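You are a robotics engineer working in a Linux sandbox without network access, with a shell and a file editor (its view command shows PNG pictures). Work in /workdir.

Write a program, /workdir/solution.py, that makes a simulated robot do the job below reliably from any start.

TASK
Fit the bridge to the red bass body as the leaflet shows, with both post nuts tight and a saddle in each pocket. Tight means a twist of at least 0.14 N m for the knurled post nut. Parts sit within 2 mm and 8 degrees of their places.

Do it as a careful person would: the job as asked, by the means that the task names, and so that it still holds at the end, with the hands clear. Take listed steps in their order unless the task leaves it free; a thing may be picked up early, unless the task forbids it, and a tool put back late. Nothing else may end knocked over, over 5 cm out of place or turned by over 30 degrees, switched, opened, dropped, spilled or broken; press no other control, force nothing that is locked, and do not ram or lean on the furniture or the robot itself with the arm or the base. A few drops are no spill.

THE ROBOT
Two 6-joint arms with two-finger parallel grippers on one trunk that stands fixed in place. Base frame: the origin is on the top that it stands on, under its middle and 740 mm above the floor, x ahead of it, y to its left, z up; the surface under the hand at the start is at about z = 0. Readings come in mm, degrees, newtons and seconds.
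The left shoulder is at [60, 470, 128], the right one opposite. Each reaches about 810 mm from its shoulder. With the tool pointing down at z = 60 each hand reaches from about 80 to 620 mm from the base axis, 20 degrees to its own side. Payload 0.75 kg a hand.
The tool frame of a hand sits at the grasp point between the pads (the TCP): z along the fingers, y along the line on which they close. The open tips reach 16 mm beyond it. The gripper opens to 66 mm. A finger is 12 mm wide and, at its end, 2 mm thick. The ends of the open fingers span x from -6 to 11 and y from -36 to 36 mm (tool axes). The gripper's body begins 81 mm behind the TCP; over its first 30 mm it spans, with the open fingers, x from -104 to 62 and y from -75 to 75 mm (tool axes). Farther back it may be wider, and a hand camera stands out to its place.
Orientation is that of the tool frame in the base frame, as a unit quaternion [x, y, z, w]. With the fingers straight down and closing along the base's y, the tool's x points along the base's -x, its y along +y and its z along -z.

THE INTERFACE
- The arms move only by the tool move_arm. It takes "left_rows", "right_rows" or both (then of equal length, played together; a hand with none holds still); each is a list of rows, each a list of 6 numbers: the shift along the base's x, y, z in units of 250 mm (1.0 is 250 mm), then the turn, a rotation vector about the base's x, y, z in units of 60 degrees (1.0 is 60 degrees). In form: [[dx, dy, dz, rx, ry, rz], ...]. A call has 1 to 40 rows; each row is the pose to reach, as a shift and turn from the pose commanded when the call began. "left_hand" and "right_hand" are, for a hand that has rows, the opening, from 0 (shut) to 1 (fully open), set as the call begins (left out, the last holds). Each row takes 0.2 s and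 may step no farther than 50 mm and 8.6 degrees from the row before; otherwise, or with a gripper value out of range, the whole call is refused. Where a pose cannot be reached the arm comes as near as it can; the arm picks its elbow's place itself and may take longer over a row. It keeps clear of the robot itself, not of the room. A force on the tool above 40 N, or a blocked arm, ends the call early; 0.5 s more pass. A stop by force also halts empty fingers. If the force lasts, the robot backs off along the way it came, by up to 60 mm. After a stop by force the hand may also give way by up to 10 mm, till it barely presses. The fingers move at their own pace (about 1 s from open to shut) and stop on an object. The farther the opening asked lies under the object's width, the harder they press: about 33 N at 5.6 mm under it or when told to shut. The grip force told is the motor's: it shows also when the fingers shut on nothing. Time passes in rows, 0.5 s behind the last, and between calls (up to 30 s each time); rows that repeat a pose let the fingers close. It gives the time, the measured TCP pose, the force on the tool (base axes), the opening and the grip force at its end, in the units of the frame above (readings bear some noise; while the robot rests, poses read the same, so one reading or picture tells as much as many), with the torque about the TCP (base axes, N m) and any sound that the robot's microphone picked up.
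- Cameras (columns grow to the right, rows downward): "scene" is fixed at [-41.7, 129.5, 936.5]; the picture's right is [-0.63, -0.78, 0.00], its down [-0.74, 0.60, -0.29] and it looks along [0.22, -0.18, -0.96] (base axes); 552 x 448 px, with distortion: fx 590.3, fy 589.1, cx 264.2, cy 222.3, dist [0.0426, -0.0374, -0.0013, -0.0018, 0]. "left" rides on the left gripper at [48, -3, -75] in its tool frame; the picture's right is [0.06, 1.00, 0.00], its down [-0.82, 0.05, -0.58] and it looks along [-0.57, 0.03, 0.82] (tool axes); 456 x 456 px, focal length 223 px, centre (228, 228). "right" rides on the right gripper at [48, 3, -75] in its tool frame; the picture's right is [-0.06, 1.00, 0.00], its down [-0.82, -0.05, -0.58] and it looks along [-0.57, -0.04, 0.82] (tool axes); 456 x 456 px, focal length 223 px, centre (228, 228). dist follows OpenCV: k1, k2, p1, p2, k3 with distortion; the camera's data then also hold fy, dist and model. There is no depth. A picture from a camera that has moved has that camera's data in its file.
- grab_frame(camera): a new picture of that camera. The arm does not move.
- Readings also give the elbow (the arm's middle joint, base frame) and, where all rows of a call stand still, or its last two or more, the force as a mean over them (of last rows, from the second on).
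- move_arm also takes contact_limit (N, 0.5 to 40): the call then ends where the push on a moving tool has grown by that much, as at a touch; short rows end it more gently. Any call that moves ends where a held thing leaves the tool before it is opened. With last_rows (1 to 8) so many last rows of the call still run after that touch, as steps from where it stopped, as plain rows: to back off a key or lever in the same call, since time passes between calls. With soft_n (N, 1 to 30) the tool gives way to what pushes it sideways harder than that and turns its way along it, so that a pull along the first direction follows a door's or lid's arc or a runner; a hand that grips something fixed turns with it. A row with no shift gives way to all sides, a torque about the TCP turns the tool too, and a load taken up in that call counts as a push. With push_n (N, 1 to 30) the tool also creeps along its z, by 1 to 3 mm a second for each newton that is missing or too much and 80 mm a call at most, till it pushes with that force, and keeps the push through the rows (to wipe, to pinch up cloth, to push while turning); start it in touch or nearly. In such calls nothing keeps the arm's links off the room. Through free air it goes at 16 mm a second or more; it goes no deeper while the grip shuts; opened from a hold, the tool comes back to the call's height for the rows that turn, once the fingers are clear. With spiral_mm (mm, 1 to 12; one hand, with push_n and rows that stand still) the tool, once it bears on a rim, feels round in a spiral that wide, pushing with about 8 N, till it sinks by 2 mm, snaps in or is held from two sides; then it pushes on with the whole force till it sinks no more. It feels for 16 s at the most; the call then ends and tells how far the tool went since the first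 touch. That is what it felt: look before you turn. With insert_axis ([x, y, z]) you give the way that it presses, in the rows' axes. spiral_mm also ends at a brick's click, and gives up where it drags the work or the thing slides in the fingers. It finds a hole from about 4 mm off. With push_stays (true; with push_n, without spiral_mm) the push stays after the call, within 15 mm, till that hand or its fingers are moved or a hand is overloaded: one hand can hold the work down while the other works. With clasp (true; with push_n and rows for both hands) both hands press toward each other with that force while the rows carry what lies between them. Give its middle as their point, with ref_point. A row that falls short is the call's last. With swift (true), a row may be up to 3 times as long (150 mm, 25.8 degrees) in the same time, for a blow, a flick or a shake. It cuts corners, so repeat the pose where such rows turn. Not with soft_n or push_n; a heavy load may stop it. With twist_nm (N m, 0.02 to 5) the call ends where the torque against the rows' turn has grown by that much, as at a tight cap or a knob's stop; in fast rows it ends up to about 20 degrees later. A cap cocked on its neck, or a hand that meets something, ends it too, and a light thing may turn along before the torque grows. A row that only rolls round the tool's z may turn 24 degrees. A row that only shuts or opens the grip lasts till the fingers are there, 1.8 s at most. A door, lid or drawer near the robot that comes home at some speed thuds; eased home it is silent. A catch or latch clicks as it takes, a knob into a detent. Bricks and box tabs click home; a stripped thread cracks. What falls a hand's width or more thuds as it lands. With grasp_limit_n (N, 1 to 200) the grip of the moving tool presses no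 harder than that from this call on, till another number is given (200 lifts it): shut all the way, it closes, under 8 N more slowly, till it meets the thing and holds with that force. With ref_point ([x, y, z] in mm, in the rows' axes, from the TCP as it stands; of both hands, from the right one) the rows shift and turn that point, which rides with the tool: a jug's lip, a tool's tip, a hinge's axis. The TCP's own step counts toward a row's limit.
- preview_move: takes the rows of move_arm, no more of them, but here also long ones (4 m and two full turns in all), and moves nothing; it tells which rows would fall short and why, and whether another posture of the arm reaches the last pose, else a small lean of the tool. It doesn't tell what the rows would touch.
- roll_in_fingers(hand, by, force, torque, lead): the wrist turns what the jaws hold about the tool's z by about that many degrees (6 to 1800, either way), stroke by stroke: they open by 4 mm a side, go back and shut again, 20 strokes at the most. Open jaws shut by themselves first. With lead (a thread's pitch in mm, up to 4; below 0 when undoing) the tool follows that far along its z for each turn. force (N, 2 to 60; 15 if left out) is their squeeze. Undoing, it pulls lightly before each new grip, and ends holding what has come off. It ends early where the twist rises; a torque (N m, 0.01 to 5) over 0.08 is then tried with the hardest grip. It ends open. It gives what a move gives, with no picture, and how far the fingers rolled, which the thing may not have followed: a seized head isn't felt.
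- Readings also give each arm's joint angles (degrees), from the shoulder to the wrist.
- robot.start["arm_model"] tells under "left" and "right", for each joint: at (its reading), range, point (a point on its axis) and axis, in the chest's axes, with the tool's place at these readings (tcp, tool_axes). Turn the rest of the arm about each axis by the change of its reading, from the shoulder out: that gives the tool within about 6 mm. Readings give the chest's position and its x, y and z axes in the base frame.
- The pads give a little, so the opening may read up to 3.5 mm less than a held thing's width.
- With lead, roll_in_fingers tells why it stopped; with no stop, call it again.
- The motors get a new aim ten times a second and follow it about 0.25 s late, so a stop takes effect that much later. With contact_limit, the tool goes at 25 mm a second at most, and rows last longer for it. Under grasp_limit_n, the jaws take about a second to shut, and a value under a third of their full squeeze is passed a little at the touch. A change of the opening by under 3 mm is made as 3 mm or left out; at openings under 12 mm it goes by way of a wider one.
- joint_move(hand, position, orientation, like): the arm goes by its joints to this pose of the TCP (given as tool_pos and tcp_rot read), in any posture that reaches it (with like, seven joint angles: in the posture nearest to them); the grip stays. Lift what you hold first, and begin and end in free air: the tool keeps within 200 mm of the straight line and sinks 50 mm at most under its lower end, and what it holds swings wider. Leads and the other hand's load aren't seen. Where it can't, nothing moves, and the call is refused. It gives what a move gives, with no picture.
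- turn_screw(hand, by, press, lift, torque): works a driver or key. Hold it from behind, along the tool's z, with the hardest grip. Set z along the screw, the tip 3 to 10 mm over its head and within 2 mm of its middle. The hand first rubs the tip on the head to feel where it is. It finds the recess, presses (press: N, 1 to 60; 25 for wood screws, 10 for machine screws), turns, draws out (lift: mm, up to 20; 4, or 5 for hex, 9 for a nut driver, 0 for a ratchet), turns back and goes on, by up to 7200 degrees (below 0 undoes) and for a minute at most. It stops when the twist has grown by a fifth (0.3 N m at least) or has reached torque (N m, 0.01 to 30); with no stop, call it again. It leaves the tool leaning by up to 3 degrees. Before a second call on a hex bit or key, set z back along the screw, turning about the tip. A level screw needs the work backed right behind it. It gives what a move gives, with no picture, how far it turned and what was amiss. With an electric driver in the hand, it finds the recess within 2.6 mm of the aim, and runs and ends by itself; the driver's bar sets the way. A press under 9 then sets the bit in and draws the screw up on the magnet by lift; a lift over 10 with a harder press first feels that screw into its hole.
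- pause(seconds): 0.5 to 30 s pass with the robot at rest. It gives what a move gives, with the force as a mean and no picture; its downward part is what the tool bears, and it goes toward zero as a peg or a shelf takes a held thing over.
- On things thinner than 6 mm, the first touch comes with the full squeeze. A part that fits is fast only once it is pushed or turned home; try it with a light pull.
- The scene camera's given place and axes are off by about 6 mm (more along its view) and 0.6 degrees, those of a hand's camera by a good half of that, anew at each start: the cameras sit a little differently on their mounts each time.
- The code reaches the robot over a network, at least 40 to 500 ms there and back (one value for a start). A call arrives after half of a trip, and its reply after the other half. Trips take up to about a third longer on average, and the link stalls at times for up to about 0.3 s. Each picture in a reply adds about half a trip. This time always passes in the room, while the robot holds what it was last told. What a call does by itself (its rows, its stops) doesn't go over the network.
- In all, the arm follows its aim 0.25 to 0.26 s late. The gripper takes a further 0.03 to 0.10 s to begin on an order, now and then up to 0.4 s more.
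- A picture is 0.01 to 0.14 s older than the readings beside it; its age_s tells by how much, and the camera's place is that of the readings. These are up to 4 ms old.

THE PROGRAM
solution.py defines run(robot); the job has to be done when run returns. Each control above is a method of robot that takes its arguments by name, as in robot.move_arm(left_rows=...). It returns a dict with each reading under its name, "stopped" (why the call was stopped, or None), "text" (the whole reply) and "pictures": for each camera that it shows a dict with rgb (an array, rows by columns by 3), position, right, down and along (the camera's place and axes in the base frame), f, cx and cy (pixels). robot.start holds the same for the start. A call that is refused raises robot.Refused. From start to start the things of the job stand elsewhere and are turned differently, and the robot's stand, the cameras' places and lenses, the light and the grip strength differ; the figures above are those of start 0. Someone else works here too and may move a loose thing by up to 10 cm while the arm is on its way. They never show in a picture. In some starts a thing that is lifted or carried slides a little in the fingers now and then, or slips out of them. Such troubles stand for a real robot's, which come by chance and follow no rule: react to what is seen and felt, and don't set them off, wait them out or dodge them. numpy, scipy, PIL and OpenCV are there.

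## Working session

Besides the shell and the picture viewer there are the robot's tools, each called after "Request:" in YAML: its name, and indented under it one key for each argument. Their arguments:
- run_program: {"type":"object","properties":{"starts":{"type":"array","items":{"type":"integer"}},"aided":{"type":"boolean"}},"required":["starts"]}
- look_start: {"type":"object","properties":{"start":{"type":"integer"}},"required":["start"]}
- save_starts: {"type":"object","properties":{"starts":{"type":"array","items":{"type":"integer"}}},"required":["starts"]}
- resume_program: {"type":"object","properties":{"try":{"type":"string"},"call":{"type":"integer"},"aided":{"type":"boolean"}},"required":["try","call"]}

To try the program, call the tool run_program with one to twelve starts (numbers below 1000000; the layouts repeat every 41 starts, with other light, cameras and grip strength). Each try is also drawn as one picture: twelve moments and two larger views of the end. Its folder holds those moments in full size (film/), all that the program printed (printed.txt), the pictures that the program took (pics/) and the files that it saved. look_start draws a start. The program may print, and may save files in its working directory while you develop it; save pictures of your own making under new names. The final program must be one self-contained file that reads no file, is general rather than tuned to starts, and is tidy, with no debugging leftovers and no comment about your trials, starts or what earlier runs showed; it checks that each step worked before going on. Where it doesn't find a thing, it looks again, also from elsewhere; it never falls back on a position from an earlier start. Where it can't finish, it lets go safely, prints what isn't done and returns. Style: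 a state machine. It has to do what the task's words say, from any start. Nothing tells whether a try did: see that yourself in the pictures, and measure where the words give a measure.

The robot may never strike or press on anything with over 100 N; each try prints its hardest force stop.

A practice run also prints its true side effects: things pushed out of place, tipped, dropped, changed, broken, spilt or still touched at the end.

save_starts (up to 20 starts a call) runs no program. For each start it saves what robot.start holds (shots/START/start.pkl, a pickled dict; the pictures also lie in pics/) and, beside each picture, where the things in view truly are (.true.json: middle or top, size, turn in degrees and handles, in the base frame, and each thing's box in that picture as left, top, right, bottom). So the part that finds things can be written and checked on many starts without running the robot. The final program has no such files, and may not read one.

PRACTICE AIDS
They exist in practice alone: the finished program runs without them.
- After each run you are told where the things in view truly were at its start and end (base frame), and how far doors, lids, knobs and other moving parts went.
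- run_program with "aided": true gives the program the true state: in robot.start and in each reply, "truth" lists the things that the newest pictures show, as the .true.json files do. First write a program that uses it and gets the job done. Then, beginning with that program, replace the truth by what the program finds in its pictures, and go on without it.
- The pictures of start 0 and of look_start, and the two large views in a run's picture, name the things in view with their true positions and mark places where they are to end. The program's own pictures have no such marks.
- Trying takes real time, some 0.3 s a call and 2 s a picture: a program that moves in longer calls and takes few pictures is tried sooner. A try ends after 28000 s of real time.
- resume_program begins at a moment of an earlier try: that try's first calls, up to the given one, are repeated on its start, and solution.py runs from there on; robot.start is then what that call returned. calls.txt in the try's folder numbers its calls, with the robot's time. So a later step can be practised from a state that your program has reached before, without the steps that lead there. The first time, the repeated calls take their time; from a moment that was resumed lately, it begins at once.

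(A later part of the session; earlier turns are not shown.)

```bash
cd /workdir && ls runs | tr '\n' ' '; echo; grep -c "passed its limit" runs/*/trace.txt 2>/dev/null | grep -v ':0'; echo; sed -n '/^#385/,/^#440/p' runs/035_start2/trace.txt | cut -c1-250
```

```text
004_start4 005_start4 006_start4 007_start0 007_start2 007_start23 007_start4 008_start4 009_start4 010_start0 010_start17 010_start34 010_start9 011_start0 011_start17 011_start34 012_start0 012_start4 013_start0 014_start0 014_start17 014_start4 015_start0 016_start0 017_start0 017_start23 018_start23 019_start23 020_start23 021_start23 022_start23 023_start23 024_start0 024_start17 024_start34 024_start9 025_start17 025_start23 025_start28 025_start34 025_start4 025_start7 026_start23 026_start34 027_start23 027_start34 028_start23 028_start34 029_start10 029_start13 029_start14 029_start21 029_start28 029_start7 030_start28 031_start21 031_start34 032_start21 033_start21 034_start21 034_start34 035_start0 035_start13 035_start2 035_start4 
runs/025_start17/trace.txt:2
runs/029_start28/trace.txt:4
runs/035_start0/trace.txt:2

#385 in hand 37 1.0 1.0 change [-0.12  0.08  0.06 -0.01  0.13  0.21] at [ 1.76  0.08 20.59] width 10.8
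#385 == fit_saddle 5
DROP saddle from [ 267.13 -140.99   85.42] [([83.0, -50.0, 8.0], 0), ([269.0, -144.0, 62.0], 48), ([307.0, -144.0, 60.0], 0), ([288.0, -142.0, 60.0], 0)]
Setback: injected drop of the saddle
#388 == recover 5
#391 == retrace 5
#395 rummage saddle 94 0.82 [ 265.92 -145.14   68.51   10.77   -9.61   91.58]
#395 == choose 5
#395 == examine 5
#402 judge [(0.72, 90, 0, 62), (0.71, 47, 0, 57), (0.67, 90, 0, 61), (0.64, 152, 0, 63), (0.62, 89, 0, 60), (0.56, 153, 0, 67), (0.51, 89, -89, 62), (0.43, 89, -89, 64), (0.43, 153, -1, 63)] [ 267.89 -137.65   62.26   90.3     1.27    1.09] ('TRUE', 
#402 == approach 5
#402 plan saddle right 57.1 False [ 268.37 -155.94   70.94   30.78   31.6   -84.58]
#404 measure saddle 60 0.77 0.77 [ 269.03 -138.27   60.62   90.17   -0.34   -0.51] ('TRUE', [269.0, -144.0, 62.0], 91.0, 48)
#404 plan saddle right 67.8 False [ 268.98 -142.77   74.7     0.     -0.     89.46]
#406 measure saddle 62 0.79 0.79 [ 268.3  -137.88   59.37   90.03    0.72    0.61] ('TRUE', [269.0, -144.0, 62.0], 91.0, 48)
#406 plan saddle right 64.2 False [ 268.49 -150.81   72.59   31.59  -31.13   86.8 ]
#408 measure saddle 70 0.78 0.28 [ 269.41 -138.41   58.43   90.38   -2.04   -1.94] ('TRUE', [269.0, -144.0, 62.0], 91.0, 48)
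Setback: the saddle is not as it was
#408 == recover 5
#410 == choose 5
#410 == approach 5
#410 plan saddle left 10.1 False [ 87.04 -51.64  20.66   0.     6.     0.  ]
#413 measure saddle 102 0.89 0.89 [ 82.22 -50.96   0.67  -0.04  -0.51 140.84] ('TRUE', [280.0, -276.0, 32.0], -89.0, 0)
#413 plan saddle left 10.5 False [ 87.01 -54.92  20.75   4.1   11.53 -39.01]
#415 measure saddle 80 0.89 0.89 [ 82.37 -51.06   0.57   0.25   0.15 -40.25] ('TRUE', [280.0, -276.0, 32.0], -89.0, 0)
#415 plan saddle left 10.2 False [ 87.12 -55.11  20.65   4.22  11.5  -40.1 ]
#415 == grasp 5
#417 measure saddle 90 1.0 1.0 [ 82.05 -50.93   1.2    0.18   0.16 -39.14] 
#418   land [ 0.2   0.96  1.9  -0.16  0.08  0.13] [  1.4 -11.3   0.7]
#419   land [-0.7  -1.04 -1.19  0.38 -0.21 -0.18] [ 0.3 -0.1 -0.7]
#420 measure saddle 90 1.0 1.0 [ 82.01 -51.07   1.25   0.23   0.19 -39.39] 
#420 grasp off [-0.76 -1.2  -1.25  0.32 -0.21  0.07]
#423 in hand 39 0.95 0.95 change [ 0.25 -0.02  0.87 -0.02  0.37 -0.28] at [ 1.34 -0.02 20.56] width 10.8
#423 == set_down 5
#423 spot 0.4 [120. -40. -30.]
#425 in hand 42 1.0 1.0 change [-0.08  0.03  0.27 -0.14  0.31 -0.02] at [ 1.26  0.01 20.84] width 10.8
#429 == approach 5
#429 plan saddle right 0.3 True [122.   -41.24  21.1    0.     0.   -29.76]
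#432 measure saddle 90 1.0 1.0 [120.55 -41.01  -0.99  -0.08  -0.19 -29.85] ('TRUE', [121.0, -39.0, 8.0], -120.0, 0)
#432 plan saddle right 0.1 True [122.7  -42.24  20.11   0.    -0.   -29.85]
#432 == grasp 5
#434 measure saddle 90 1.0 1.0 [120.73 -40.89  -0.89   0.1   -0.16 -29.95] 
#435   land [ 0.01 -0.68  1.13 -0.08  0.17 -0.  ] [-0.6 -3.5 -0.3]
#436 measure saddle 90 1.0 1.0 [121.01 -41.03  -0.4   -0.05  -0.12 -29.77] 
#436 grasp off [-0.3  -0.66  0.64 -0.08  0.17 -0.18]
#439 in hand 39 0.95 0.95 change [-0.88  0.01  0.78 -0.01  0.25  0.07] at [ 1.36  0.01 22.51] width 10.8
#439 == fit_saddle 5
DROP saddle from [ 269.05 -140.33   70.33] [([264.0, -96.0, 46.0], 90), ([269.0, -143.0, 62.0], 39), ([307.0, -144.0, 60.0], 0), ([288.0, -142.0, 60.0], 0)]
Setback: injected drop of the saddle
#442 == recover 5
#445 == retrace 5
#449 rummage saddle 109 0.99 [ 261.85 -102.41   45.08    8.01  123.79  123.03]
#449 == choose 5
#449 == examine 5
#456 judge [(0.82, 90, 0, 44), (0.8, 89, 0, 44), (0.74, 91, 0, 45), (0.74, 91, 0, 45), (0.67, 90, -89, 45), (0.66, 89, -89, 45), (0.65, 90, -89, 44), (0.61, 153, 0, 47), (0.56, 154, 0, 45)] [263.92 -89.95  44.71  90.12  -5.56  -5.64] ('TRUE', [264.0,
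#456 == approach 5
#456 plan saddle right 21.7 False [ 261.81 -106.88   54.89   27.05   23.88  -94.33]
#458 measure saddle 73 0.94 0.94 [264.54 -90.12  43.58  90.16  -5.9   -5.91] ('TRUE', [269.0, -143.0, 62.0], 91.0, 39)
#458 plan saddle right 24.9 False [ 262.31 -107.05   53.76   27.15   23.81  -94.69]
#458 == grasp 5
#460 measure saddle 68 0.87 0.87 [264.7  -90.72  43.64  90.24  -6.16  -6.16] 
#461   land [-2.47 -0.67  1.06  0.1  -0.37  0.01] [2.3 2.7 0. ]
#462   land [-1.08 -1.18  1.11  0.04  0.06  0.07] [-0.8  0.8 -0.3]
#463   land [-1.05  0.18  1.14 -0.16 -0.25  0.03] [0.9 0.6 1.9]
#464 measure saddle 66 0.85 0.85 [264.59 -90.87  45.19  90.37  -5.91  -5.83] 
#464 grasp off [-0.36  0.2  -0.26  0.04 -0.25 -0.28]
#467 in hand 27 0.82 0.82 change [ 0.69 -0.   -0.44 -0.19  0.69  0.43] at [ 9.33 -0.   17.01] width 12.8
#467 == set_down 5
#467 spot 2.0 [258.05 -18.88  59.29]
#469 in hand 29 0.85 0.85 change [-0.59  0.    1.01  0.12 -1.05 -0.24] at [ 8.74  0.   18.02] width 12.8
#473 == examine 5
#480 judge [(0.91, 0, 0, 5), (0.9, 0, 0, 5), (0.89, 0, 0, 5), (0.83, 0, 0, 5), (0.74, 89, 0, 4), (0.69, 89, -89, 5), (0.68, 88, -89, 5), (0.66, 89, 0, 4), (0.65, 89, -1, 4)] [255.88 -16.58  -1.34  -0.     0.5   59.09] ('TRUE', [256.0, -15.0, 8.0], -3
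#480 == approach 5
#480 plan saddle right 0.9 True [257.21 -14.41  19.76   0.    -0.    59.09]
#482 measure saddle 103 0.9 0.9 [256.22 -15.88  -1.37   0.6    0.35  61.73] ('TRUE', [256.0, -15.0, 8.0], -31.0, 0)
#482 plan saddle right 0.5 True [257.48 -13.72  19.73   0.     0.    61.73]
#482 == grasp 5
#484 measure saddle 89 0.99 0.99 [256.07 -16.44  -1.14   0.54   0.23  59.52] 
#485   land [ 0.7  -0.26 -0.64 -0.03  0.26  0.03] [ 0.7  4.  -1.3]
#486 measure saddle 90 1.0 0.5 [256.22 -16.53  -0.84   0.61  -0.02  59.25] 
#486 grasp off [ 0.71 -0.45 -0.94 -0.03  0.26  0.3 ]
#489 in hand 46 1.0 1.0 change [-0.24 -0.03  0.52 -0.04 -0.03  0.16] at [ 3.06 -0.03 20.68] width 10.8
#489 == fit_saddle 5
#491 in hand 47 1.0 0.5 change [ 0.2  -0.09 -0.29  0.07  0.19  0.19] at [ 3.26 -0.11 20.39] width 10.8
Setback: the saddle does not show clearly in the fingers
#491 == recover 5
#493 == set_down 5
#493 spot 1.4 [220. -20.   0.]
#495 in hand 46 0.98 0.48 change [ 0.03 -0.04 -0.14  0.01 -0.38 -0.17] at [ 3.1  -0.07 20.54] width 10.8
#499 == examine 5
#506 judge [(0.92, 0, 0, 5), (0.92, 0, 0, 5), (0.92, 0, 0, 5), (0.92, 0, 0, 5), (0.73, 89, -89, 6), (0.7, 89, 0, 4), (0.69, 90, 0, 4), (0.69, 90, -89, 4), (0.69, 89, -89, 4)] [218.94 -18.84  -1.65  -0.08  -0.12  -0.09] ('TRUE', [219.0, -17.0, 8.0], -
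#506 == approach 5
#506 plan saddle right 0.5 True [221.43 -18.84  19.45   0.     0.    -0.09]
#508 measure saddle 89 0.99 0.99 [219.12 -18.85  -0.92   0.1   -0.3    0.05] ('TRUE', [219.0, -17.0, 8.0], -90.0, 0)
#508 plan saddle right 0.3 True [221.58 -18.86  20.18   0.     0.     0.05]
#508 == grasp 5
#510 measure saddle 90 1.0 1.0 [218.87 -19.2   -1.07   0.12  -0.34   0.04] 
#511   land [ 0.76 -0.6   1.88  0.31  0.05 -0.11] [-1.8 -5.9  0.3]
#512   land [-1.02  0.29 -1.98 -0.26  0.07  0.12] [-0.7 -3.1 -0.7]
#513   land [ 0.17 -0.5  -0.5   0.08  0.06  0.01] [0.8 2.5 0.2]
#514 measure saddle 90 1.0 1.0 [218.95 -19.23  -0.42   0.15  -0.3    0.14] 
#514 grasp off [ 0.08 -0.53 -1.16  0.08  0.06 -0.1 ]
#517 in hand 38 1.0 1.0 change [-0.66  0.05  0.88 -0.07  0.39  0.12] at [ 1.9   0.05 20.82] width 10.8
#517 == fit_saddle 5
#519 in hand 39 1.0 1.0 change [ 0.03 -0.08  0.05  0.02  0.22  0.09] at [ 1.93 -0.02 20.88] width 10.8
#519 site 129 0.93 [ 0.06 -0.22  0.11 -0.16 -0.02  0.03]
#519 part from place [ 0.24  0.85 20.17  0.27  0.09  0.06] ('TRUE', [269.0, -139.0, 82.0], -89.0, 0)
#521   land [ 1.2  -3.8   6.25  1.1   0.7  -0.03] [0.3 3.3 9.3]
#522 in hand 34 0.87 0.87 change [-0.06 -0.07  0.05  0.09 -0.03  0.02] at [ 1.87 -0.1  20.92] width 10.8
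#522 site 130 0.91 [ 0.12 -0.1  -0.19 -0.15 -0.03 -0.  ]
#522 part from place [ 1.25  4.14 13.95  1.01 -0.7  -0.07] ('TRUE', [269.0, -136.0, 76.0], -89.0, 1)
#523 pressed [ 0.   0.  -0.5] [ 1.41  9.6  11.28] [ 2.   6.  15.1]
#524 in hand 37 0.97 0.97 change [-0.01  0.1  -0.02  0.12 -0.05  0.04] at [ 1.86  0.   20.91] width 10.8
#524 off seat [ 1.42  9.69 11.3 ] ('TRUE', [270.0, -131.0, 73.0], -89.0, 2)
#525   land [-0.21 -6.8   5.4   1.35  0.71  0.05] [0.1 2.6 4.8]
#526   land [-0.52 -6.49  5.43  1.23  0.59  0.04] [1.9 5.6 8.3]
#527 in hand 38 0.97 0.97 change [-0.06  0.02  0.11 -0.05  0.06  0.06] at [ 1.79  0.02 21.02] width 10.8
#527 site 130 0.92 [-0.18 -0.01  0.03 -0.16  0.02  0.02]
#527 part from place [-0.22  6.98 12.41  1.18 -0.61 -0.09] ('TRUE', [268.0, -134.0, 74.0], -89.0, 1)
#528 pressed [ 0.   0.  -0.5] [ 0.15  8.54 11.56] [ 0.8  5.8 18.9]
#529 in hand 39 1.0 1.0 change [ 0.13 -0.04 -0.17  0.05  0.51 -0.13] at [ 1.93 -0.02 20.85] width 10.8
#529 off seat [ 0.02  8.49 11.72] ('TRUE', [268.0, -132.0, 74.0], -89.0, 2)
#530   land [-0.72 -5.86  5.84  1.05  0.52  0.37] [0.2 2.6 7.9]
#531   land [-0.86 -6.76  5.1   1.16  0.4   0.14] [0.6 7.3 9.7]
#532 in hand 38 1.0 1.0 change [-0.1   0.04  0.08 -0.11 -0.12  0.14] at [ 1.83  0.01 20.94] width 10.8
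#532 site 127 0.9 [-0.09  0.14  0.1  -0.05 -0.05 -0.03]
#532 part from place [-0.82  7.01 12.21  1.11  0.07  0.19] ('TRUE', [267.0, -134.0, 74.0], -89.0, 1)
#533 pressed [ 0.   0.  -0.5] [-0.07  8.02 11.56] [-2.2  4.4 18.4]
#534 in hand 38 0.97 0.97 change [ 0.07  0.02 -0.07  0.01  0.28 -0.1 ] at [ 1.89  0.04 20.86] width 10.8
#534 off seat [-0.14  8.04 11.63] ('TRUE', [268.0, -133.0, 74.0], -89.0, 2)
#535   land [-0.56 -5.86  5.5   1.24  0.41  0.18] [0.3 5.  9.9]
#536 in hand 38 1.0 1.0 change [ 0.05  0.   -0.08  0.02  0.05  0.04] at [ 1.94  0.04 20.78] width 10.8
#536 site 133 0.94 [ 0.16 -0.31 -0.09 -0.07  0.19  0.02]
#536 part from place [-1.05  6.49 12.82  1.23 -0.3   0.22] ('TRUE', [267.0, -134.0, 75.0], -89.0, 1)
#537 pressed [ 0.   0.  -0.5] [-0.77  8.58 11.69] [ 0.   5.9 20.5]
#538 in hand 38 1.0 1.0 change [ 0.07 -0.04 -0.15  0.01  0.26 -0.14] at [ 2.01 -0.   20.63] width 10.8
#538 off seat [-0.84  8.53 11.83] ('TRUE', [267.0, -132.0, 74.0], -89.0, 1)
#539   land [-1.23 -6.41  5.3   1.35  0.43  0.08] [-1.2  4.7  9.8]
#540 in hand 38 1.0 1.0 change [-0.06  0.01  0.05 -0.15 -0.04  0.16] at [ 1.95  0.   20.68] width 10.8
#540 site 127 0.91 [-0.13 -0.07  0.14  0.07  0.01  0.03]
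#540 part from place [-1.14  6.92 12.38  1.36 -0.02  0.09] ('TRUE', [267.0, -134.0, 75.0], -89.0, 1)
#541 pressed [ 0.   0.  -0.5] [-0.53  9.06 11.44] [-2.7  2.5 16.9]
#542 in hand 38 1.0 1.0 change [ 0.08  0.03 -0.08 -0.08  0.21 -0.02] at [ 2.03  0.03 20.61] width 10.8
#542 off seat [-0.61  9.08 11.52] ('TRUE', [267.0, -132.0, 73.0], -89.0, 2)
#543   land [-1.13 -6.6   5.47  1.37  0.5   0.17] [0.1 7.4 9.8]
#544 in hand 37 0.97 0.97 change [-0.08 -0.02  0.05 -0.13 -0.22  0.19] at [ 1.94  0.01 20.65] width 10.8
#544 site 128 0.91 [-0.05  0.17  0.15  0.16  0.04  0.03]
#544 part from place [-1.17  6.85 12.46  1.5  -0.51 -0.01] ('TRUE', [267.0, -134.0, 75.0], -89.0, 1)
#545 pressed [ 0.   0.  -0.5] [-1.12  8.73 11.24] [-1.6  3.3 16.4]
#546 in hand 38 1.0 1.0 change [ 0.05  0.03 -0.02  0.1   0.25 -0.17] at [ 2.    0.03 20.63] width 10.8
#546 off seat [-1.17  8.75 11.25] ('TRUE', [267.0, -132.0, 74.0], -89.0, 1)
#547   land [-1.17 -6.14  5.29  1.26  0.32  0.18] [0.5 6.3 9.7]
#548 in hand 38 1.0 1.0 change [ 0.03 -0.02 -0.09 -0.06 -0.05  0.08] at [ 2.03  0.02 20.54] width 10.8
#548 site 130 0.93 [ 0.21 -0.06 -0.28  0.2   0.12 -0.09]
#548 part from place [-1.59  6.53 12.75  1.17 -0.17  0.36] ('TRUE', [267.0, -134.0, 75.0], -89.0, 1)
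Setback: the saddle does not go into its pocket
#548 == recover 5
#550 == set_down 5
#550 spot 1.4 [220. -20.   0.]
#552 in hand 38 1.0 1.0 change [ 0.17 -0.   -0.21  0.03  0.18 -0.22] at [ 2.19  0.01 20.33] width 10.8
#556 == approach 5
#556 plan saddle right 0.3 True [224.73 -21.91  21.1    0.     0.    -0.26]
#558 measure saddle 90 1.0 1.0 [222.03 -21.62  -0.83   0.1   -0.21  -0.46] ('TRUE', [222.0, -20.0, 8.0], -90.0, 0)
#558 plan saddle right 0.4 True [224.51 -21.65  20.27  -0.     0.    -0.46]
#558 == grasp 5
#560 measure saddle 90 1.0 1.0 [222.33 -21.92  -1.31   0.11  -0.29  -0.24] 
#561   land [ 1.47 -0.95  2.02  0.31  0.16 -0.29] [ 2.1  4.9 -0.2]
#562   land [-0.32  0.88  0.54 -0.04 -0.07  0.28] [ 0.5  1.2 -0.1]
#563 measure saddle 90 1.0 1.0 [222.16 -21.85  -0.72   0.09  -0.25  -0.38] 
#563 grasp off [-0.15  0.94 -0.05 -0.04 -0.07  0.43]
#566 in hand 43 0.98 0.98 change [-0.26  0.05  0.95 -0.05  0.38  0.28] at [ 2.03  0.05 22.  ] width 10.8
#566 == fit_saddle 5
DROP saddle from [245.55 -67.91  51.51] [([246.0, -66.0, 48.0], 0), ([269.0, -141.0, 60.0], 0)]
Setback: injected drop of the saddle
#569 == recover 5
#572 == retrace 5
#576 rummage saddle 107 0.93 [245.06 -67.67  40.33   2.    -2.05   1.91]
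#576 == choose 5
#576 == examine 5
#583 judge [(0.95, 1, 1, 45), (0.94, 0, 0, 46), (0.94, 0, 0, 46), (0.94, 0, 0, 46), (0.93, 1, 1, 46), (0.93, 0, 0, 46), (0.89, 0, 0, 46), (0.78, 89, -89, 46), (0.77, 89, -89, 45)] [ 244.71  -67.62   38.83   -1.6     0.6  -176.82] ('TRUE', [246.0, -66
#583 == approach 5
#583 plan saddle right 3.9 True [247.33 -67.52  59.93   0.     0.     3.17]
#585 measure saddle 89 0.99 0.99 [ 244.54  -67.8    39.47   -1.07    0.65 -175.9 ] ('TRUE', [246.0, -66.0, 48.0], -86.0, 0)
#585 plan saddle right 3.0 True [247.12 -67.67  60.57   0.    -0.     4.09]
#585 == grasp 5
#587 measure saddle 88 0.98 0.98 [ 244.79  -67.93   39.48   -0.79    0.49 -175.12] 
#588   land [ 0.63 -0.27  0.69  0.11  0.17  0.07] [-1.8 -3.1 -1.3]
#589 measure saddle 90 1.0 1.0 [ 245.22  -68.25   39.18   -0.33    0.55 -176.1 ] 
#589 grasp off [ 0.24 -0.66  0.99  0.11  0.17  1.04]
#592 in hand 51 1.0 1.0 change [ 0.07 -0.03  0.54 -0.22 -0.06  0.38] at [ 2.95 -0.03 22.62] width 10.8
#592 == fit_saddle 5
#594 in hand 49 0.98 0.48 change [-0.06 -0.07  0.   -0.08 -0.23  0.22] at [ 2.89 -0.1  22.63] width 10.8
Setback: the saddle does not show clearly in the fingers
#594 == recover 5
#596 == set_down 5
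#596 spot 1.3 [220. -20. 180.]
#598 in hand 49 0.98 0.48 change [-0.19 -0.    0.18 -0.2  -0.5   0.  ] at [ 2.76 -0.03 22.8 ] width 10.8
#602 == examine 5
#609 judge [(0.92, 0, 0, 5), (0.91, 0, 0, 5), (0.91, 0, 0, 5), (0.91, 0, 0, 5), (0.73, 89, -89, 5), (0.71, 89, -89, 5), (0.7, 90, 0, 4), (0.7, 90, 0, 4), (0.7, 89, -89, 4)] [219.71 -19.91  -1.21  -0.98   0.45 179.67] ('TRUE', [220.0, -18.0, 8.0], -90
< truncated lines 205-208 >
...1 plan saddle right 0.4 True [222.21 -19.99  20.13  -0.    -0.     0.6 ]
#611 == grasp 5
#613 measure saddle 90 1.0 1.0 [219.94 -20.24  -1.32  -0.77   0.31 179.8 ] 
#614   land [ 0.03 -0.3   1.35  0.08  0.06 -0.21] [-2.8 -7.4 -1.1]
#615   land [-0.29 -1.6  -0.57  0.19  0.05  0.13] [ 0.3  1.3 -1. ]
#616   land [-0.08 -0.6  -1.15 -0.03  0.06 -0.1 ] [2.1 4.9 0.2]
#617 measure saddle 90 1.0 1.0 [ 219.62  -20.15   -0.27    0.68   -0.25 -179.76] 
#617 grasp off [ 0.24 -0.5  -2.2  -0.03  0.06 -0.53]
#620 in hand 39 1.0 1.0 change [-0.37 -0.05  0.99  0.1   0.69  0.11] at [ 2.32 -0.05 19.89] width 10.8
#620 == fit_saddle 5
DROP saddle from [ 268.14 -140.27   72.65] [([253.0, -87.0, 48.0], 0), ([269.0, -141.0, 60.0], 0), ([288.0, -143.0, 60.0], 0)]
Setback: injected drop of the saddle
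#623 == recover 5
#626 == retrace 5
#630 rummage saddle 106 0.92 [252.74 -89.6   40.85  -1.7   -3.48  13.5 ]
#630 == choose 5
#630 == examine 5
#637 judge [(0.87, 0, 0, 46), (0.87, 0, 0, 46), (0.87, 0, 0, 46), (0.86, 0, 0, 46), (0.81, 0, 0, 46), (0.81, 0, 0, 46), (0.69, 89, 0, 46), (0.65, 90, -89, 46), (0.65, 89, -89, 46)] [252.63 -88.82  39.28   0.76  -0.05  14.46] ('TRUE', [253.0, -87.0, 4
#637 == approach 5
#637 plan saddle right 3.6 True [255.05 -88.29  60.38   0.     0.    14.46]
#639 measure saddle 77 0.86 0.86 [252.5  -88.76  39.98   0.85  -0.11  15.04] ('TRUE', [253.0, -87.0, 48.0], -75.0, 0)
#639 plan saddle right 2.6 True [254.92 -88.21  61.08  -0.     0.    15.04]
#639 == grasp 5
#641 measure saddle 71 0.79 0.79 [252.53 -89.09  39.69   0.96  -0.09  15.28] 
#642   land [ 0.3  -1.14  1.5  -0.07  0.14 -0.06] [1.3 0.8 0.7]
#643   land [-1.48  0.03 -0.91 -0.13 -0.34  0.19] [ 1.   2.  -0.4]
#644   land [ 1.02  0.29 -0.91  0.05  0.14 -0.4 ] [ 2.   2.3 -0.4]
#645 measure saddle 81 0.9 0.9 [252.63 -89.31  39.57   0.48  -0.02  14.94] 
#645 grasp off [ 0.99  0.03 -0.8   0.05  0.14 -0.06]
#648 in hand 50 0.98 0.98 change [ 0.09 -0.08  0.74 -0.05  0.73  0.27] at [ 3.6  -0.08 21.04] width 10.8
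#648 == fit_saddle 5
#650 in hand 47 0.92 0.42 change [-0.02 -0.03  0.05  0.07 -0.06  0.25] at [ 3.58 -0.11 21.09] width 10.8
Setback: the saddle does not show clearly in the fingers
#650 == recover 5
#652 == set_down 5
#652 spot 1.3 [220. -20.   0.]
#654 in hand 51 1.0 0.5 change [-0.23  0.03  0.25 -0.06 -0.6   0.06] at [ 3.38 -0.05 21.29] width 10.8
#658 == examine 5
#665 judge [(0.91, 0, 0, 5), (0.9, 0, 0, 5), (0.9, 0, 0, 5), (0.89, 0, 0, 5), (0.76, 89, -89, 6), (0.74, 89, -89, 6), (0.71, 90, 0, 4), (0.7, 90, 0, 4), (0.69, 89, -89, 5)] [220.27 -19.96  -1.17   0.29  -0.41  -0.33] ('TRUE', [221.0, -18.0, 8.0], -90
#665 == approach 5
#665 plan saddle right 0.6 True [222.72 -20.01  19.93  -0.    -0.    -0.33]
#667 measure saddle 90 1.0 1.0 [220.57 -20.18  -1.05   0.19  -0.43   0.65] ('TRUE', [221.0, -18.0, 8.0], -90.0, 0)
#667 plan saddle right 0.4 True [223.02 -20.17  20.05  -0.    -0.     0.66]
#667 == grasp 5
#669 measure saddle 88 0.98 0.98 [220.95 -20.38  -1.09   0.12  -0.42  -0.26] 
#670   land [-0.8   0.11  0.82 -0.04 -0.06  0.19] [ 0.2  0.5 -0.2]
#671 measure saddle 90 1.0 1.0 [220.36 -20.36  -0.66   0.15  -0.35  -0.1 ] 
#671 grasp off [-0.21  0.13  0.39 -0.04 -0.06  0.02]
#674 in hand 45 1.0 0.5 change [-0.05  0.03  0.9   0.03  0.63  0.15] at [ 2.16  0.03 22.39] width 10.8
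#674 == fit_saddle 5
DROP saddle from [255.31 -91.62  58.34] [([255.0, -91.0, 48.0], 0), ([269.0, -141.0, 60.0], 0)]
Setback: injected drop of the saddle
#677 == recover 5
#680 == retrace 5
#684 rummage saddle 100 0.87 [253.9  -92.11  39.32   0.14  -0.16   0.21]
#684 == choose 5
#684 == examine 5
#691 judge [(0.91, 1, 0, 46), (0.9, 0, 0, 46), (0.9, 0, 0, 46), (0.9, 0, 0, 46), (0.9, 0, 0, 46), (0.89, 0, 0, 46), (0.89, 0, 0, 46), (0.73, 89, -89, 45), (0.72, 89, -89, 45)] [254.06 -92.31  39.65   1.44  -0.36   2.31] ('TRUE', [255.0, -91.0, 48.0],
#691 == approach 5
#691 plan saddle right 3.4 True [256.52 -92.39  60.75  -0.    -0.     2.32]
#693 measure saddle 108 0.94 0.94 [253.91 -92.45  39.24   1.49  -0.41   3.17] ('TRUE', [255.0, -91.0, 48.0], -87.0, 0)
#693 plan saddle right 3.6 True [256.36 -92.49  60.34  -0.    -0.     3.17]
#693 == grasp 5
#695 measure saddle 85 0.94 0.94 [253.99 -92.44  39.18   1.29  -0.36   3.3 ] 
#696   land [ 0.32 -0.92  0.5   0.1   0.24 -0.05] [ 0.3 -0.2 -0.9]
#697 measure saddle 89 0.99 0.99 [254.1  -92.41  39.37   1.25  -0.34   3.25] 
#697 grasp off [ 0.21 -0.9   0.3   0.1   0.24 -0.  ]
#700 in hand 46 0.98 0.98 change [ 0.19 -0.01  0.5   0.2   0.88  0.08] at [ 2.94 -0.01 21.89] width 10.8
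#700 == fit_saddle 5
#702 in hand 47 0.96 0.96 change [-0.08 -0.06  0.07 -0.11 -0.16  0.27] at [ 2.87 -0.07 21.96] width 10.8
#702 site 132 0.91 [-0.06  0.1   0.34  0.28  0.03  0.2 ]
#702 part from place [-0.8   0.65 21.97 -0.17 -0.15 -0.21] ('TRUE', [267.0, -140.0, 84.0], -89.0, 1)
#704   land [ 1.4  -2.54  5.24  0.75  0.46  0.06] [-1.4 -2.7  4.5]
#705   land [ 1.89 -2.45  5.32  0.87  0.45 -0.05] [ 2.1  3.4 10.8]
#706 in hand 45 0.94 0.94 change [-0.03 -0.03 -0.05 -0.02 -0.08 -0.02] at [ 2.83 -0.1  21.91] width 10.8
#706 site 137 0.95 [ 0.13 -0.31 -0.23  0.1   0.04 -0.11]
#706 part from place [ 1.93  2.76 13.21  1.07 -0.53  0.01] ('TRUE', [270.0, -138.0, 75.0], -89.0, 1)
#707 pressed [ 0.   0.  -0.5] [ 3.42  4.82 12.96] [-1.  -2.3 17.6]
#708 in hand 47 1.0 1.0 change [ 0.09 -0.17  0.04  0.22  1.32  0.1 ] at [ 2.93 -0.28 21.95] width 10.8
#708 off seat [ 3.34  4.64 12.92] ('TRUE', [272.0, -136.0, 75.0], -89.0, 1)
#709   land [ 1.86 -1.83  5.68  0.83  0.55 -0.  ] [-0.4 -0.3  9.3]
#710 in hand 45 0.94 0.94 change [ 0.17  0.06 -0.4   0.22 -0.07  0.05] at [ 3.1  -0.21 21.54] width 10.8
#710 site 128 0.9 [-0.13  0.18  0.11  0.2   0.03  0.18]
#710 part from place [ 1.73  1.9  12.93  0.29  0.71 -0.25] ('TRUE', [270.0, -139.0, 75.0], -89.0, 1)
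#711 pressed [ 0.   0.  -0.5] [ 3.98  4.96 12.82] [-1.6 -3.8 17.8]
#712 in hand 40 0.87 0.87 change [ 0.15 -0.01 -0.18  0.15  1.28 -0.09] at [ 3.25 -0.22 21.36] width 10.8
#712 off seat [ 3.83  4.94 12.99] ('TRUE', [272.0, -136.0, 75.0], -89.0, 1)
#713   land [ 2.2  -2.74  5.64  0.9   0.55  0.08] [ 1.3  2.4 11.8]
#714 in hand 43 0.96 0.96 change [-0.08 -0.03  0.11  0.33 -0.12 -0.19] at [ 3.17 -0.25 21.47] width 10.8
#714 site 148 0.97 [-0.    0.02 -0.21  0.14  0.12 -0.17]
#714 part from place [ 2.03  2.84 13.07  0.46  0.53  0.5 ] ('TRUE', [270.0, -138.0, 75.0], -89.0, 1)
#715 pressed [ 0.   0.  -0.5] [ 4.63  6.22 12.77] [ 0.4 -0.8 16.3]
#716 in hand 44 0.98 0.98 change [ 0.21  0.06 -0.24 -0.02  1.28  0.  ] at [ 3.38 -0.19 21.23] width 10.8
#716 off seat [ 4.4   6.26 13.  ] ('TRUE', [273.0, -135.0, 75.0], -89.0, 2)
#717   land [ 2.64 -2.81  5.8   0.96  0.62  0.13] [-1.8 -1.8  9. ]
#718 in hand 44 0.98 0.98 change [-0.02 -0.02 -0.01  0.04 -0.06 -0.08] at [ 3.36 -0.22 21.23] width 10.8
#718 site 151 0.97 [ 0.01  0.06  0.14  0.2   0.11 -0.06]
#718 part from place [ 2.26  2.98 13.11  0.87  0.61  0.33] ('TRUE', [271.0, -138.0, 75.0], -89.0, 1)
#719 pressed [ 0.   0.  -0.5] [ 4.11  5.23 12.96] [ 0.7 -0.9 20.8]
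#720 in hand 44 0.98 0.98 change [ 0.18  0.04 -0.17 -0.05  1.33  0.03] at [ 3.54 -0.18 21.05] width 10.8
#720 off seat [ 3.91  5.26 13.12] ('TRUE', [272.0, -136.0, 75.0], -89.0, 2)
#721   land [ 2.52 -2.71  5.63  1.03  0.55  0.03] [2.3 2.5 9.6]
#722 in hand 43 0.96 0.96 change [-0.06 -0.04  0.08  0.01 -0.08 -0.07] at [ 3.48 -0.22 21.13] width 10.8
#722 site 139 0.91 [-0.26  0.07  0.17  0.25 -0.01  0.21]
#722 part from place [ 2.41  2.94 12.82  0.99  0.82  0.05] ('TRUE', [271.0, -138.0, 75.0], -89.0, 1)
#723 pressed [ 0.   0.  -0.5] [ 4.8   6.06 12.59] [ 1.3  0.9 18.6]
#724 in hand 44 1.0 1.0 change [ 0.19  0.05 -0.28  0.04  1.26 -0.01] at [ 3.67 -0.17 20.85] width 10.8
#724 off seat [ 4.58  6.09 12.85] ('TRUE', [272.0, -135.0, 75.0], -89.0, 2)
#725   land [ 2.27 -1.97  5.29  0.7   0.48  0.2 ] [ 1.9  1.8 10.8]
#726 in hand 43 0.98 0.98 change [ 0.   -0.04  0.    0.1   0.03 -0.04] at [ 3.67 -0.21 20.85] width 10.8
#726 site 139 0.91 [ 0.19 -0.3  -0.04  0.14  0.01 -0.05]
#726 part from place [ 1.43  2.27 12.85  0.63  0.79  0.43] ('TRUE', [270.0, -139.0, 75.0], -89.0, 1)
#727 pressed [ 0.   0.  -0.5] [ 3.36  4.97 12.82] [-0.4 -0.7 21.1]
#728 in hand 37 0.84 0.84 change [ 0.04  0.   -0.07 -0.05  0.31  0.04] at [ 3.72 -0.21 20.78] width 10.8
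#728 off seat [ 3.3   4.97 12.88] ('TRUE', [271.0, -136.0, 75.0], -89.0, 2)
#729   land [ 2.59 -3.41  5.44  1.04  0.48 -0.01] [ 3.4  5.2 12.7]
#730 in hand 42 0.95 0.95 change [ 0.04  0.02 -0.12 -0.09  0.02 -0.07] at [ 3.76 -0.19 20.66] width 10.8
#730 site 143 0.92 [-0.27  0.23 -0.08  0.17  0.1  -0.08]
#730 part from place [ 2.12  3.37 13.07  1.14 -0.22  0.18] ('TRUE', [270.0, -138.0, 75.0], -89.0, 1)
Setback: the saddle does not go into its pocket
#730 == recover 5
#732 == set_down 5
#732 spot 1.3 [220. -20.   0.]
#734 in hand 44 1.0 1.0 change [-0.09  0.05  0.1  -0.15 -0.18  0.05] at [ 3.67 -0.15 20.76] width 10.8
#738 == approach 5
#738 plan saddle right 0.3 True [222.62 -20.58  21.1   -0.     0.     0.04]
#740 measure saddle 90 1.0 1.0 [219.64 -20.35  -0.59   0.07  -0.26  -0.12] ('TRUE', [220.0, -18.0, 8.0], -90.0, 0)
#740 plan saddle right 0.3 True [222.11 -20.37  20.51  -0.     0.    -0.12]
#740 == grasp 5
#742 measure saddle 89 0.99 0.99 [219.77 -20.45  -1.04  -0.03  -0.33  -0.25] 
#743   land [ 0.76  0.43 -1.73 -0.15  0.06 -0.27] [-0.1 -1.1  0.4]
#744   land [-0.25 -1.06  0.06  0.08  0.06  0.07] [-1.5 -1.4 -1.3]
#745 measure saddle 90 1.0 1.0 [219.67 -20.47  -0.5    0.14  -0.38  -0.29] 
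#745 grasp off [-0.15 -1.08 -0.48  0.08  0.06  0.11]
#748 in hand 42 1.0 1.0 change [-0.11 -0.02  0.83  0.13  0.4  -0.05] at [ 2.23 -0.02 21.45] width 10.8
#748 == fit_saddle 5
#750 in hand 43 1.0 1.0 change [ 0.1  -0.08 -0.05 -0.05  0.41  0.2 ] at [ 2.33 -0.09 21.39] width 10.8
#750 site 125 0.89 [ 0.13  0.18 -0.    0.23  0.09  0.08]
#750 part from place [-0.69  0.22 20.69 -0.26  0.33  0.19] ('TRUE', [268.0, -141.0, 83.0], -89.0, 1)
#752   land [ 1.12 -2.38  5.45  0.81  0.56 -0.  ] [0.  0.  6.6]
#753   land [ 1.1  -2.09  5.35  0.92  0.55  0.  ] [ 1.6  1.7 11.1]
#754 in hand 43 1.0 1.0 change [-0.03 -0.02 -0.01  0.04 -0.08  0.09] at [ 2.29 -0.11 21.39] width 10.8
#754 site 127 0.91 [-0.02 -0.52  0.08  0.19  0.01 -0.01]
#754 part from place [ 1.35  2.75 12.85  0.94 -0.53 -0.12] ('TRUE', [269.0, -138.0, 75.0], -89.0, 1)
#755 pressed [ 0.   0.  -0.5] [ 3.45  5.23 12.59] [-0.9 -0.3 20. ]
#756 in hand 42 1.0 1.0 change [ 0.1  -0.15 -0.03  0.41  1.31 -0.14] at [ 2.39 -0.27 21.36] width 10.8
#756 off seat [ 3.36  5.07 12.61] ('TRUE', [271.0, -136.0, 75.0], -89.0, 1)
#757   land [ 1.79 -2.38  5.38  0.93  0.54  0.1 ] [ 1.6  2.1 11.7]
#758 in hand 40 0.95 0.95 change [ 0.19  0.04 -0.52  0.07 -0.12  0.11] at [ 2.58 -0.23 20.84] width 10.8
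#758 site 134 0.96 [ 0.45  0.25 -0.24  0.13  0.06 -0.14]
#758 part from place [ 1.08  2.17 13.24  0.5   0.6   0.24] ('TRUE', [270.0, -139.0, 75.0], -89.0, 0)
#759 pressed [ 0.   0.  -0.5] [ 3.38  5.24 13.06] [-2.3 -2.5 18.3]
#760 in hand 37 0.9 0.9 change [ 0.07 -0.01 -0.01  0.19  1.04 -0.07] at [ 2.66 -0.24 20.84] width 10.8
#760 off seat [ 3.31  5.23 13.06] ('TRUE', [272.0, -136.0, 75.0], -89.0, 1)
#761   land [ 1.76 -1.89  5.91  0.87  0.44 -0.11] [-1.  -1.9 11.1]
#762 in hand 41 1.0 1.0 change [ 0.09  0.01 -0.12  0.17  0.09 -0.03] at [ 2.74 -0.22 20.72] width 10.8
#762 site 130 0.9 [-0.5   0.04  0.1   0.16  0.08  0.12]
#762 part from place [ 1.92  2.11 12.99  0.47  0.68  0.02] ('TRUE', [270.0, -139.0, 75.0], -89.0, 1)
#763 pressed [ 0.   0.  -0.5] [ 4.3   5.37 13.21] [ 0.1 -0.2 19.2]
#764 in hand 41 0.98 0.98 change [ 0.09  0.05 -0.14  0.03  0.99  0.05] at [ 2.84 -0.18 20.58] width 10.8
#764 off seat [ 4.19  5.41 13.34] ('TRUE', [272.0, -136.0, 75.0], -89.0, 2)
#765   land [ 1.85 -2.18  5.59  0.97  0.59 -0.01] [0.5 0.  9.5]
#766 in hand 40 0.98 0.98 change [ 0.01 -0.04 -0.03  0.03 -0.02 -0.  ] at [ 2.85 -0.22 20.55] width 10.8
#766 site 134 0.91 [-0.15  0.02 -0.02  0.25  0.   -0.09]
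#766 part from place [ 1.8   2.38 12.96  0.81  0.47  0.07] ('TRUE', [270.0, -138.0, 75.0], -89.0, 1)
#767 pressed [ 0.   0.  -0.5] [ 3.66  4.7  12.91] [ 0.5 -0.3 21.5]
#768 in hand 39 0.98 0.98 change [ 0.06 -0.05 -0.04  0.09  1.26 -0.02] at [ 2.91 -0.27 20.51] width 10.8
#768 off seat [ 3.6   4.65 12.94] ('TRUE', [271.0, -136.0, 75.0], -89.0, 2)
#769   land [ 2.35 -1.94  5.73  0.95  0.46 -0.1 ] [-0.9 -2.1  9.8]
#770 in hand 39 0.95 0.95 change [ 0.02  0.05 -0.03  0.05 -0.01 -0.09] at [ 2.93 -0.21 20.48] width 10.8
#770 site 135 0.91 [ 0.27 -0.17  0.15  0.15  0.08  0.14]
#770 part from place [ 1.62  2.21 12.85  0.91  0.72  0.  ] ('TRUE', [270.0, -139.0, 75.0], -89.0, 1)
#771 pressed [ 0.   0.  -0.5] [ 3.65  5.11 12.73] [ 0.1 -0.2 19. ]
#772 in hand 35 0.9 0.9 change [ 0.17  0.01 -0.25 -0.01  1.01 -0.24] at [ 3.09 -0.2  20.22] width 10.8
#772 off seat [ 3.46  5.1  12.97] ('TRUE', [271.0, -136.0, 75.0], -89.0, 2)
#773   land [ 2.29 -2.72  5.37  0.95  0.45  0.15] [-0.2  0.4  8.6]
#774 in hand 40 1.0 1.0 change [ 0.1   0.03 -0.06  0.02  0.23 -0.32] at [ 3.19 -0.17 20.16] width 10.8
#774 site 139 0.91 [ 0.04  0.21 -0.02  0.14  0.01  0.  ]
#774 part from place [ 1.6   2.64 12.98  0.87  0.84  0.79] ('TRUE', [270.0, -138.0, 75.0], -89.0, 1)
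#775 pressed [ 0.   0.  -0.5] [ 3.08  4.66 13.08] [-2.4 -3.9 16. ]
#776 in hand 38 0.97 0.97 change [-0.12 -0.05  0.06  0.02  0.28 -0.07] at [ 3.07 -0.22 20.22] width 10.8
#776 off seat [ 3.21  4.62 13.04] ('TRUE', [271.0, -136.0, 75.0], -89.0, 2)
#777   land [ 2.27 -2.53  5.58  0.96  0.54  0.23] [0.5 0.5 9.7]
#778 in hand 39 1.0 1.0 change [ 0.08  0.02 -0.12  0.05  0.09  0.08] at [ 3.15 -0.21 20.1 ] width 10.8
#778 site 136 0.91 [ 0.09  0.11 -0.    0.15  0.05  0.04]
#778 part from place [ 1.7   2.52 12.94  0.86 -0.22  0.28] ('TRUE', [270.0, -138.0, 75.0], -89.0, 1)
Setback: the saddle does not go into its pocket
#778 == recover 5
#780 == set_down 5
#780 spot 1.3 [220. -20.   0.]
#782 in hand 39 1.0 1.0 change [-0.06  0.07 -0.   -0.1  -0.3  -0.18] at [ 3.09 -0.14 20.1 ] width 10.8
#786 == approach 5
#786 plan saddle right 0.3 True [222.63 -20.79  21.1    0.     0.    -0.19]
#788 measure saddle 90 1.0 1.0 [219.65 -20.83  -1.16   0.03  -0.16  -3.42] ('TRUE', [220.0, -19.0, 8.0], -93.0, 0)
#788 plan saddle right 0.4 True [222.13 -20.98  19.94  -0.    -0.    -3.42]
#788 == grasp 5
#790 measure saddle 90 1.0 1.0 [219.72 -21.    -1.02   0.12  -0.29  -3.65] 
#791   land [ 0.79 -0.1  -0.55 -0.01  0.09 -0.2 ] [-0.8 -1.9 -1.2]
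#792 measure saddle 90 1.0 1.0 [219.89 -20.9   -0.36  -0.03  -0.18  -3.68] 
#792 grasp off [ 0.63  0.   -1.21 -0.01  0.09 -0.17]
#795 in hand 46 1.0 0.5 change [-0.24 -0.05  0.95 -0.1  -0.07 -0.2 ] at [ 2.9  -0.05 20.84] width 10.8
#795 == finish 5
#795 spot 0.1 [220. -20.   0.]
#797 in hand 45 0.98 0.48 change [-0.17 -0.05  0.79 -0.09 -0.16 -0.31] at [ 2.97 -0.05 20.68] width 10.8
Not done: the saddle at -10 mm along the bridge.
Not done: the saddle at -28 mm along the bridge.
calls 802 real s 2223 cpu 85
```

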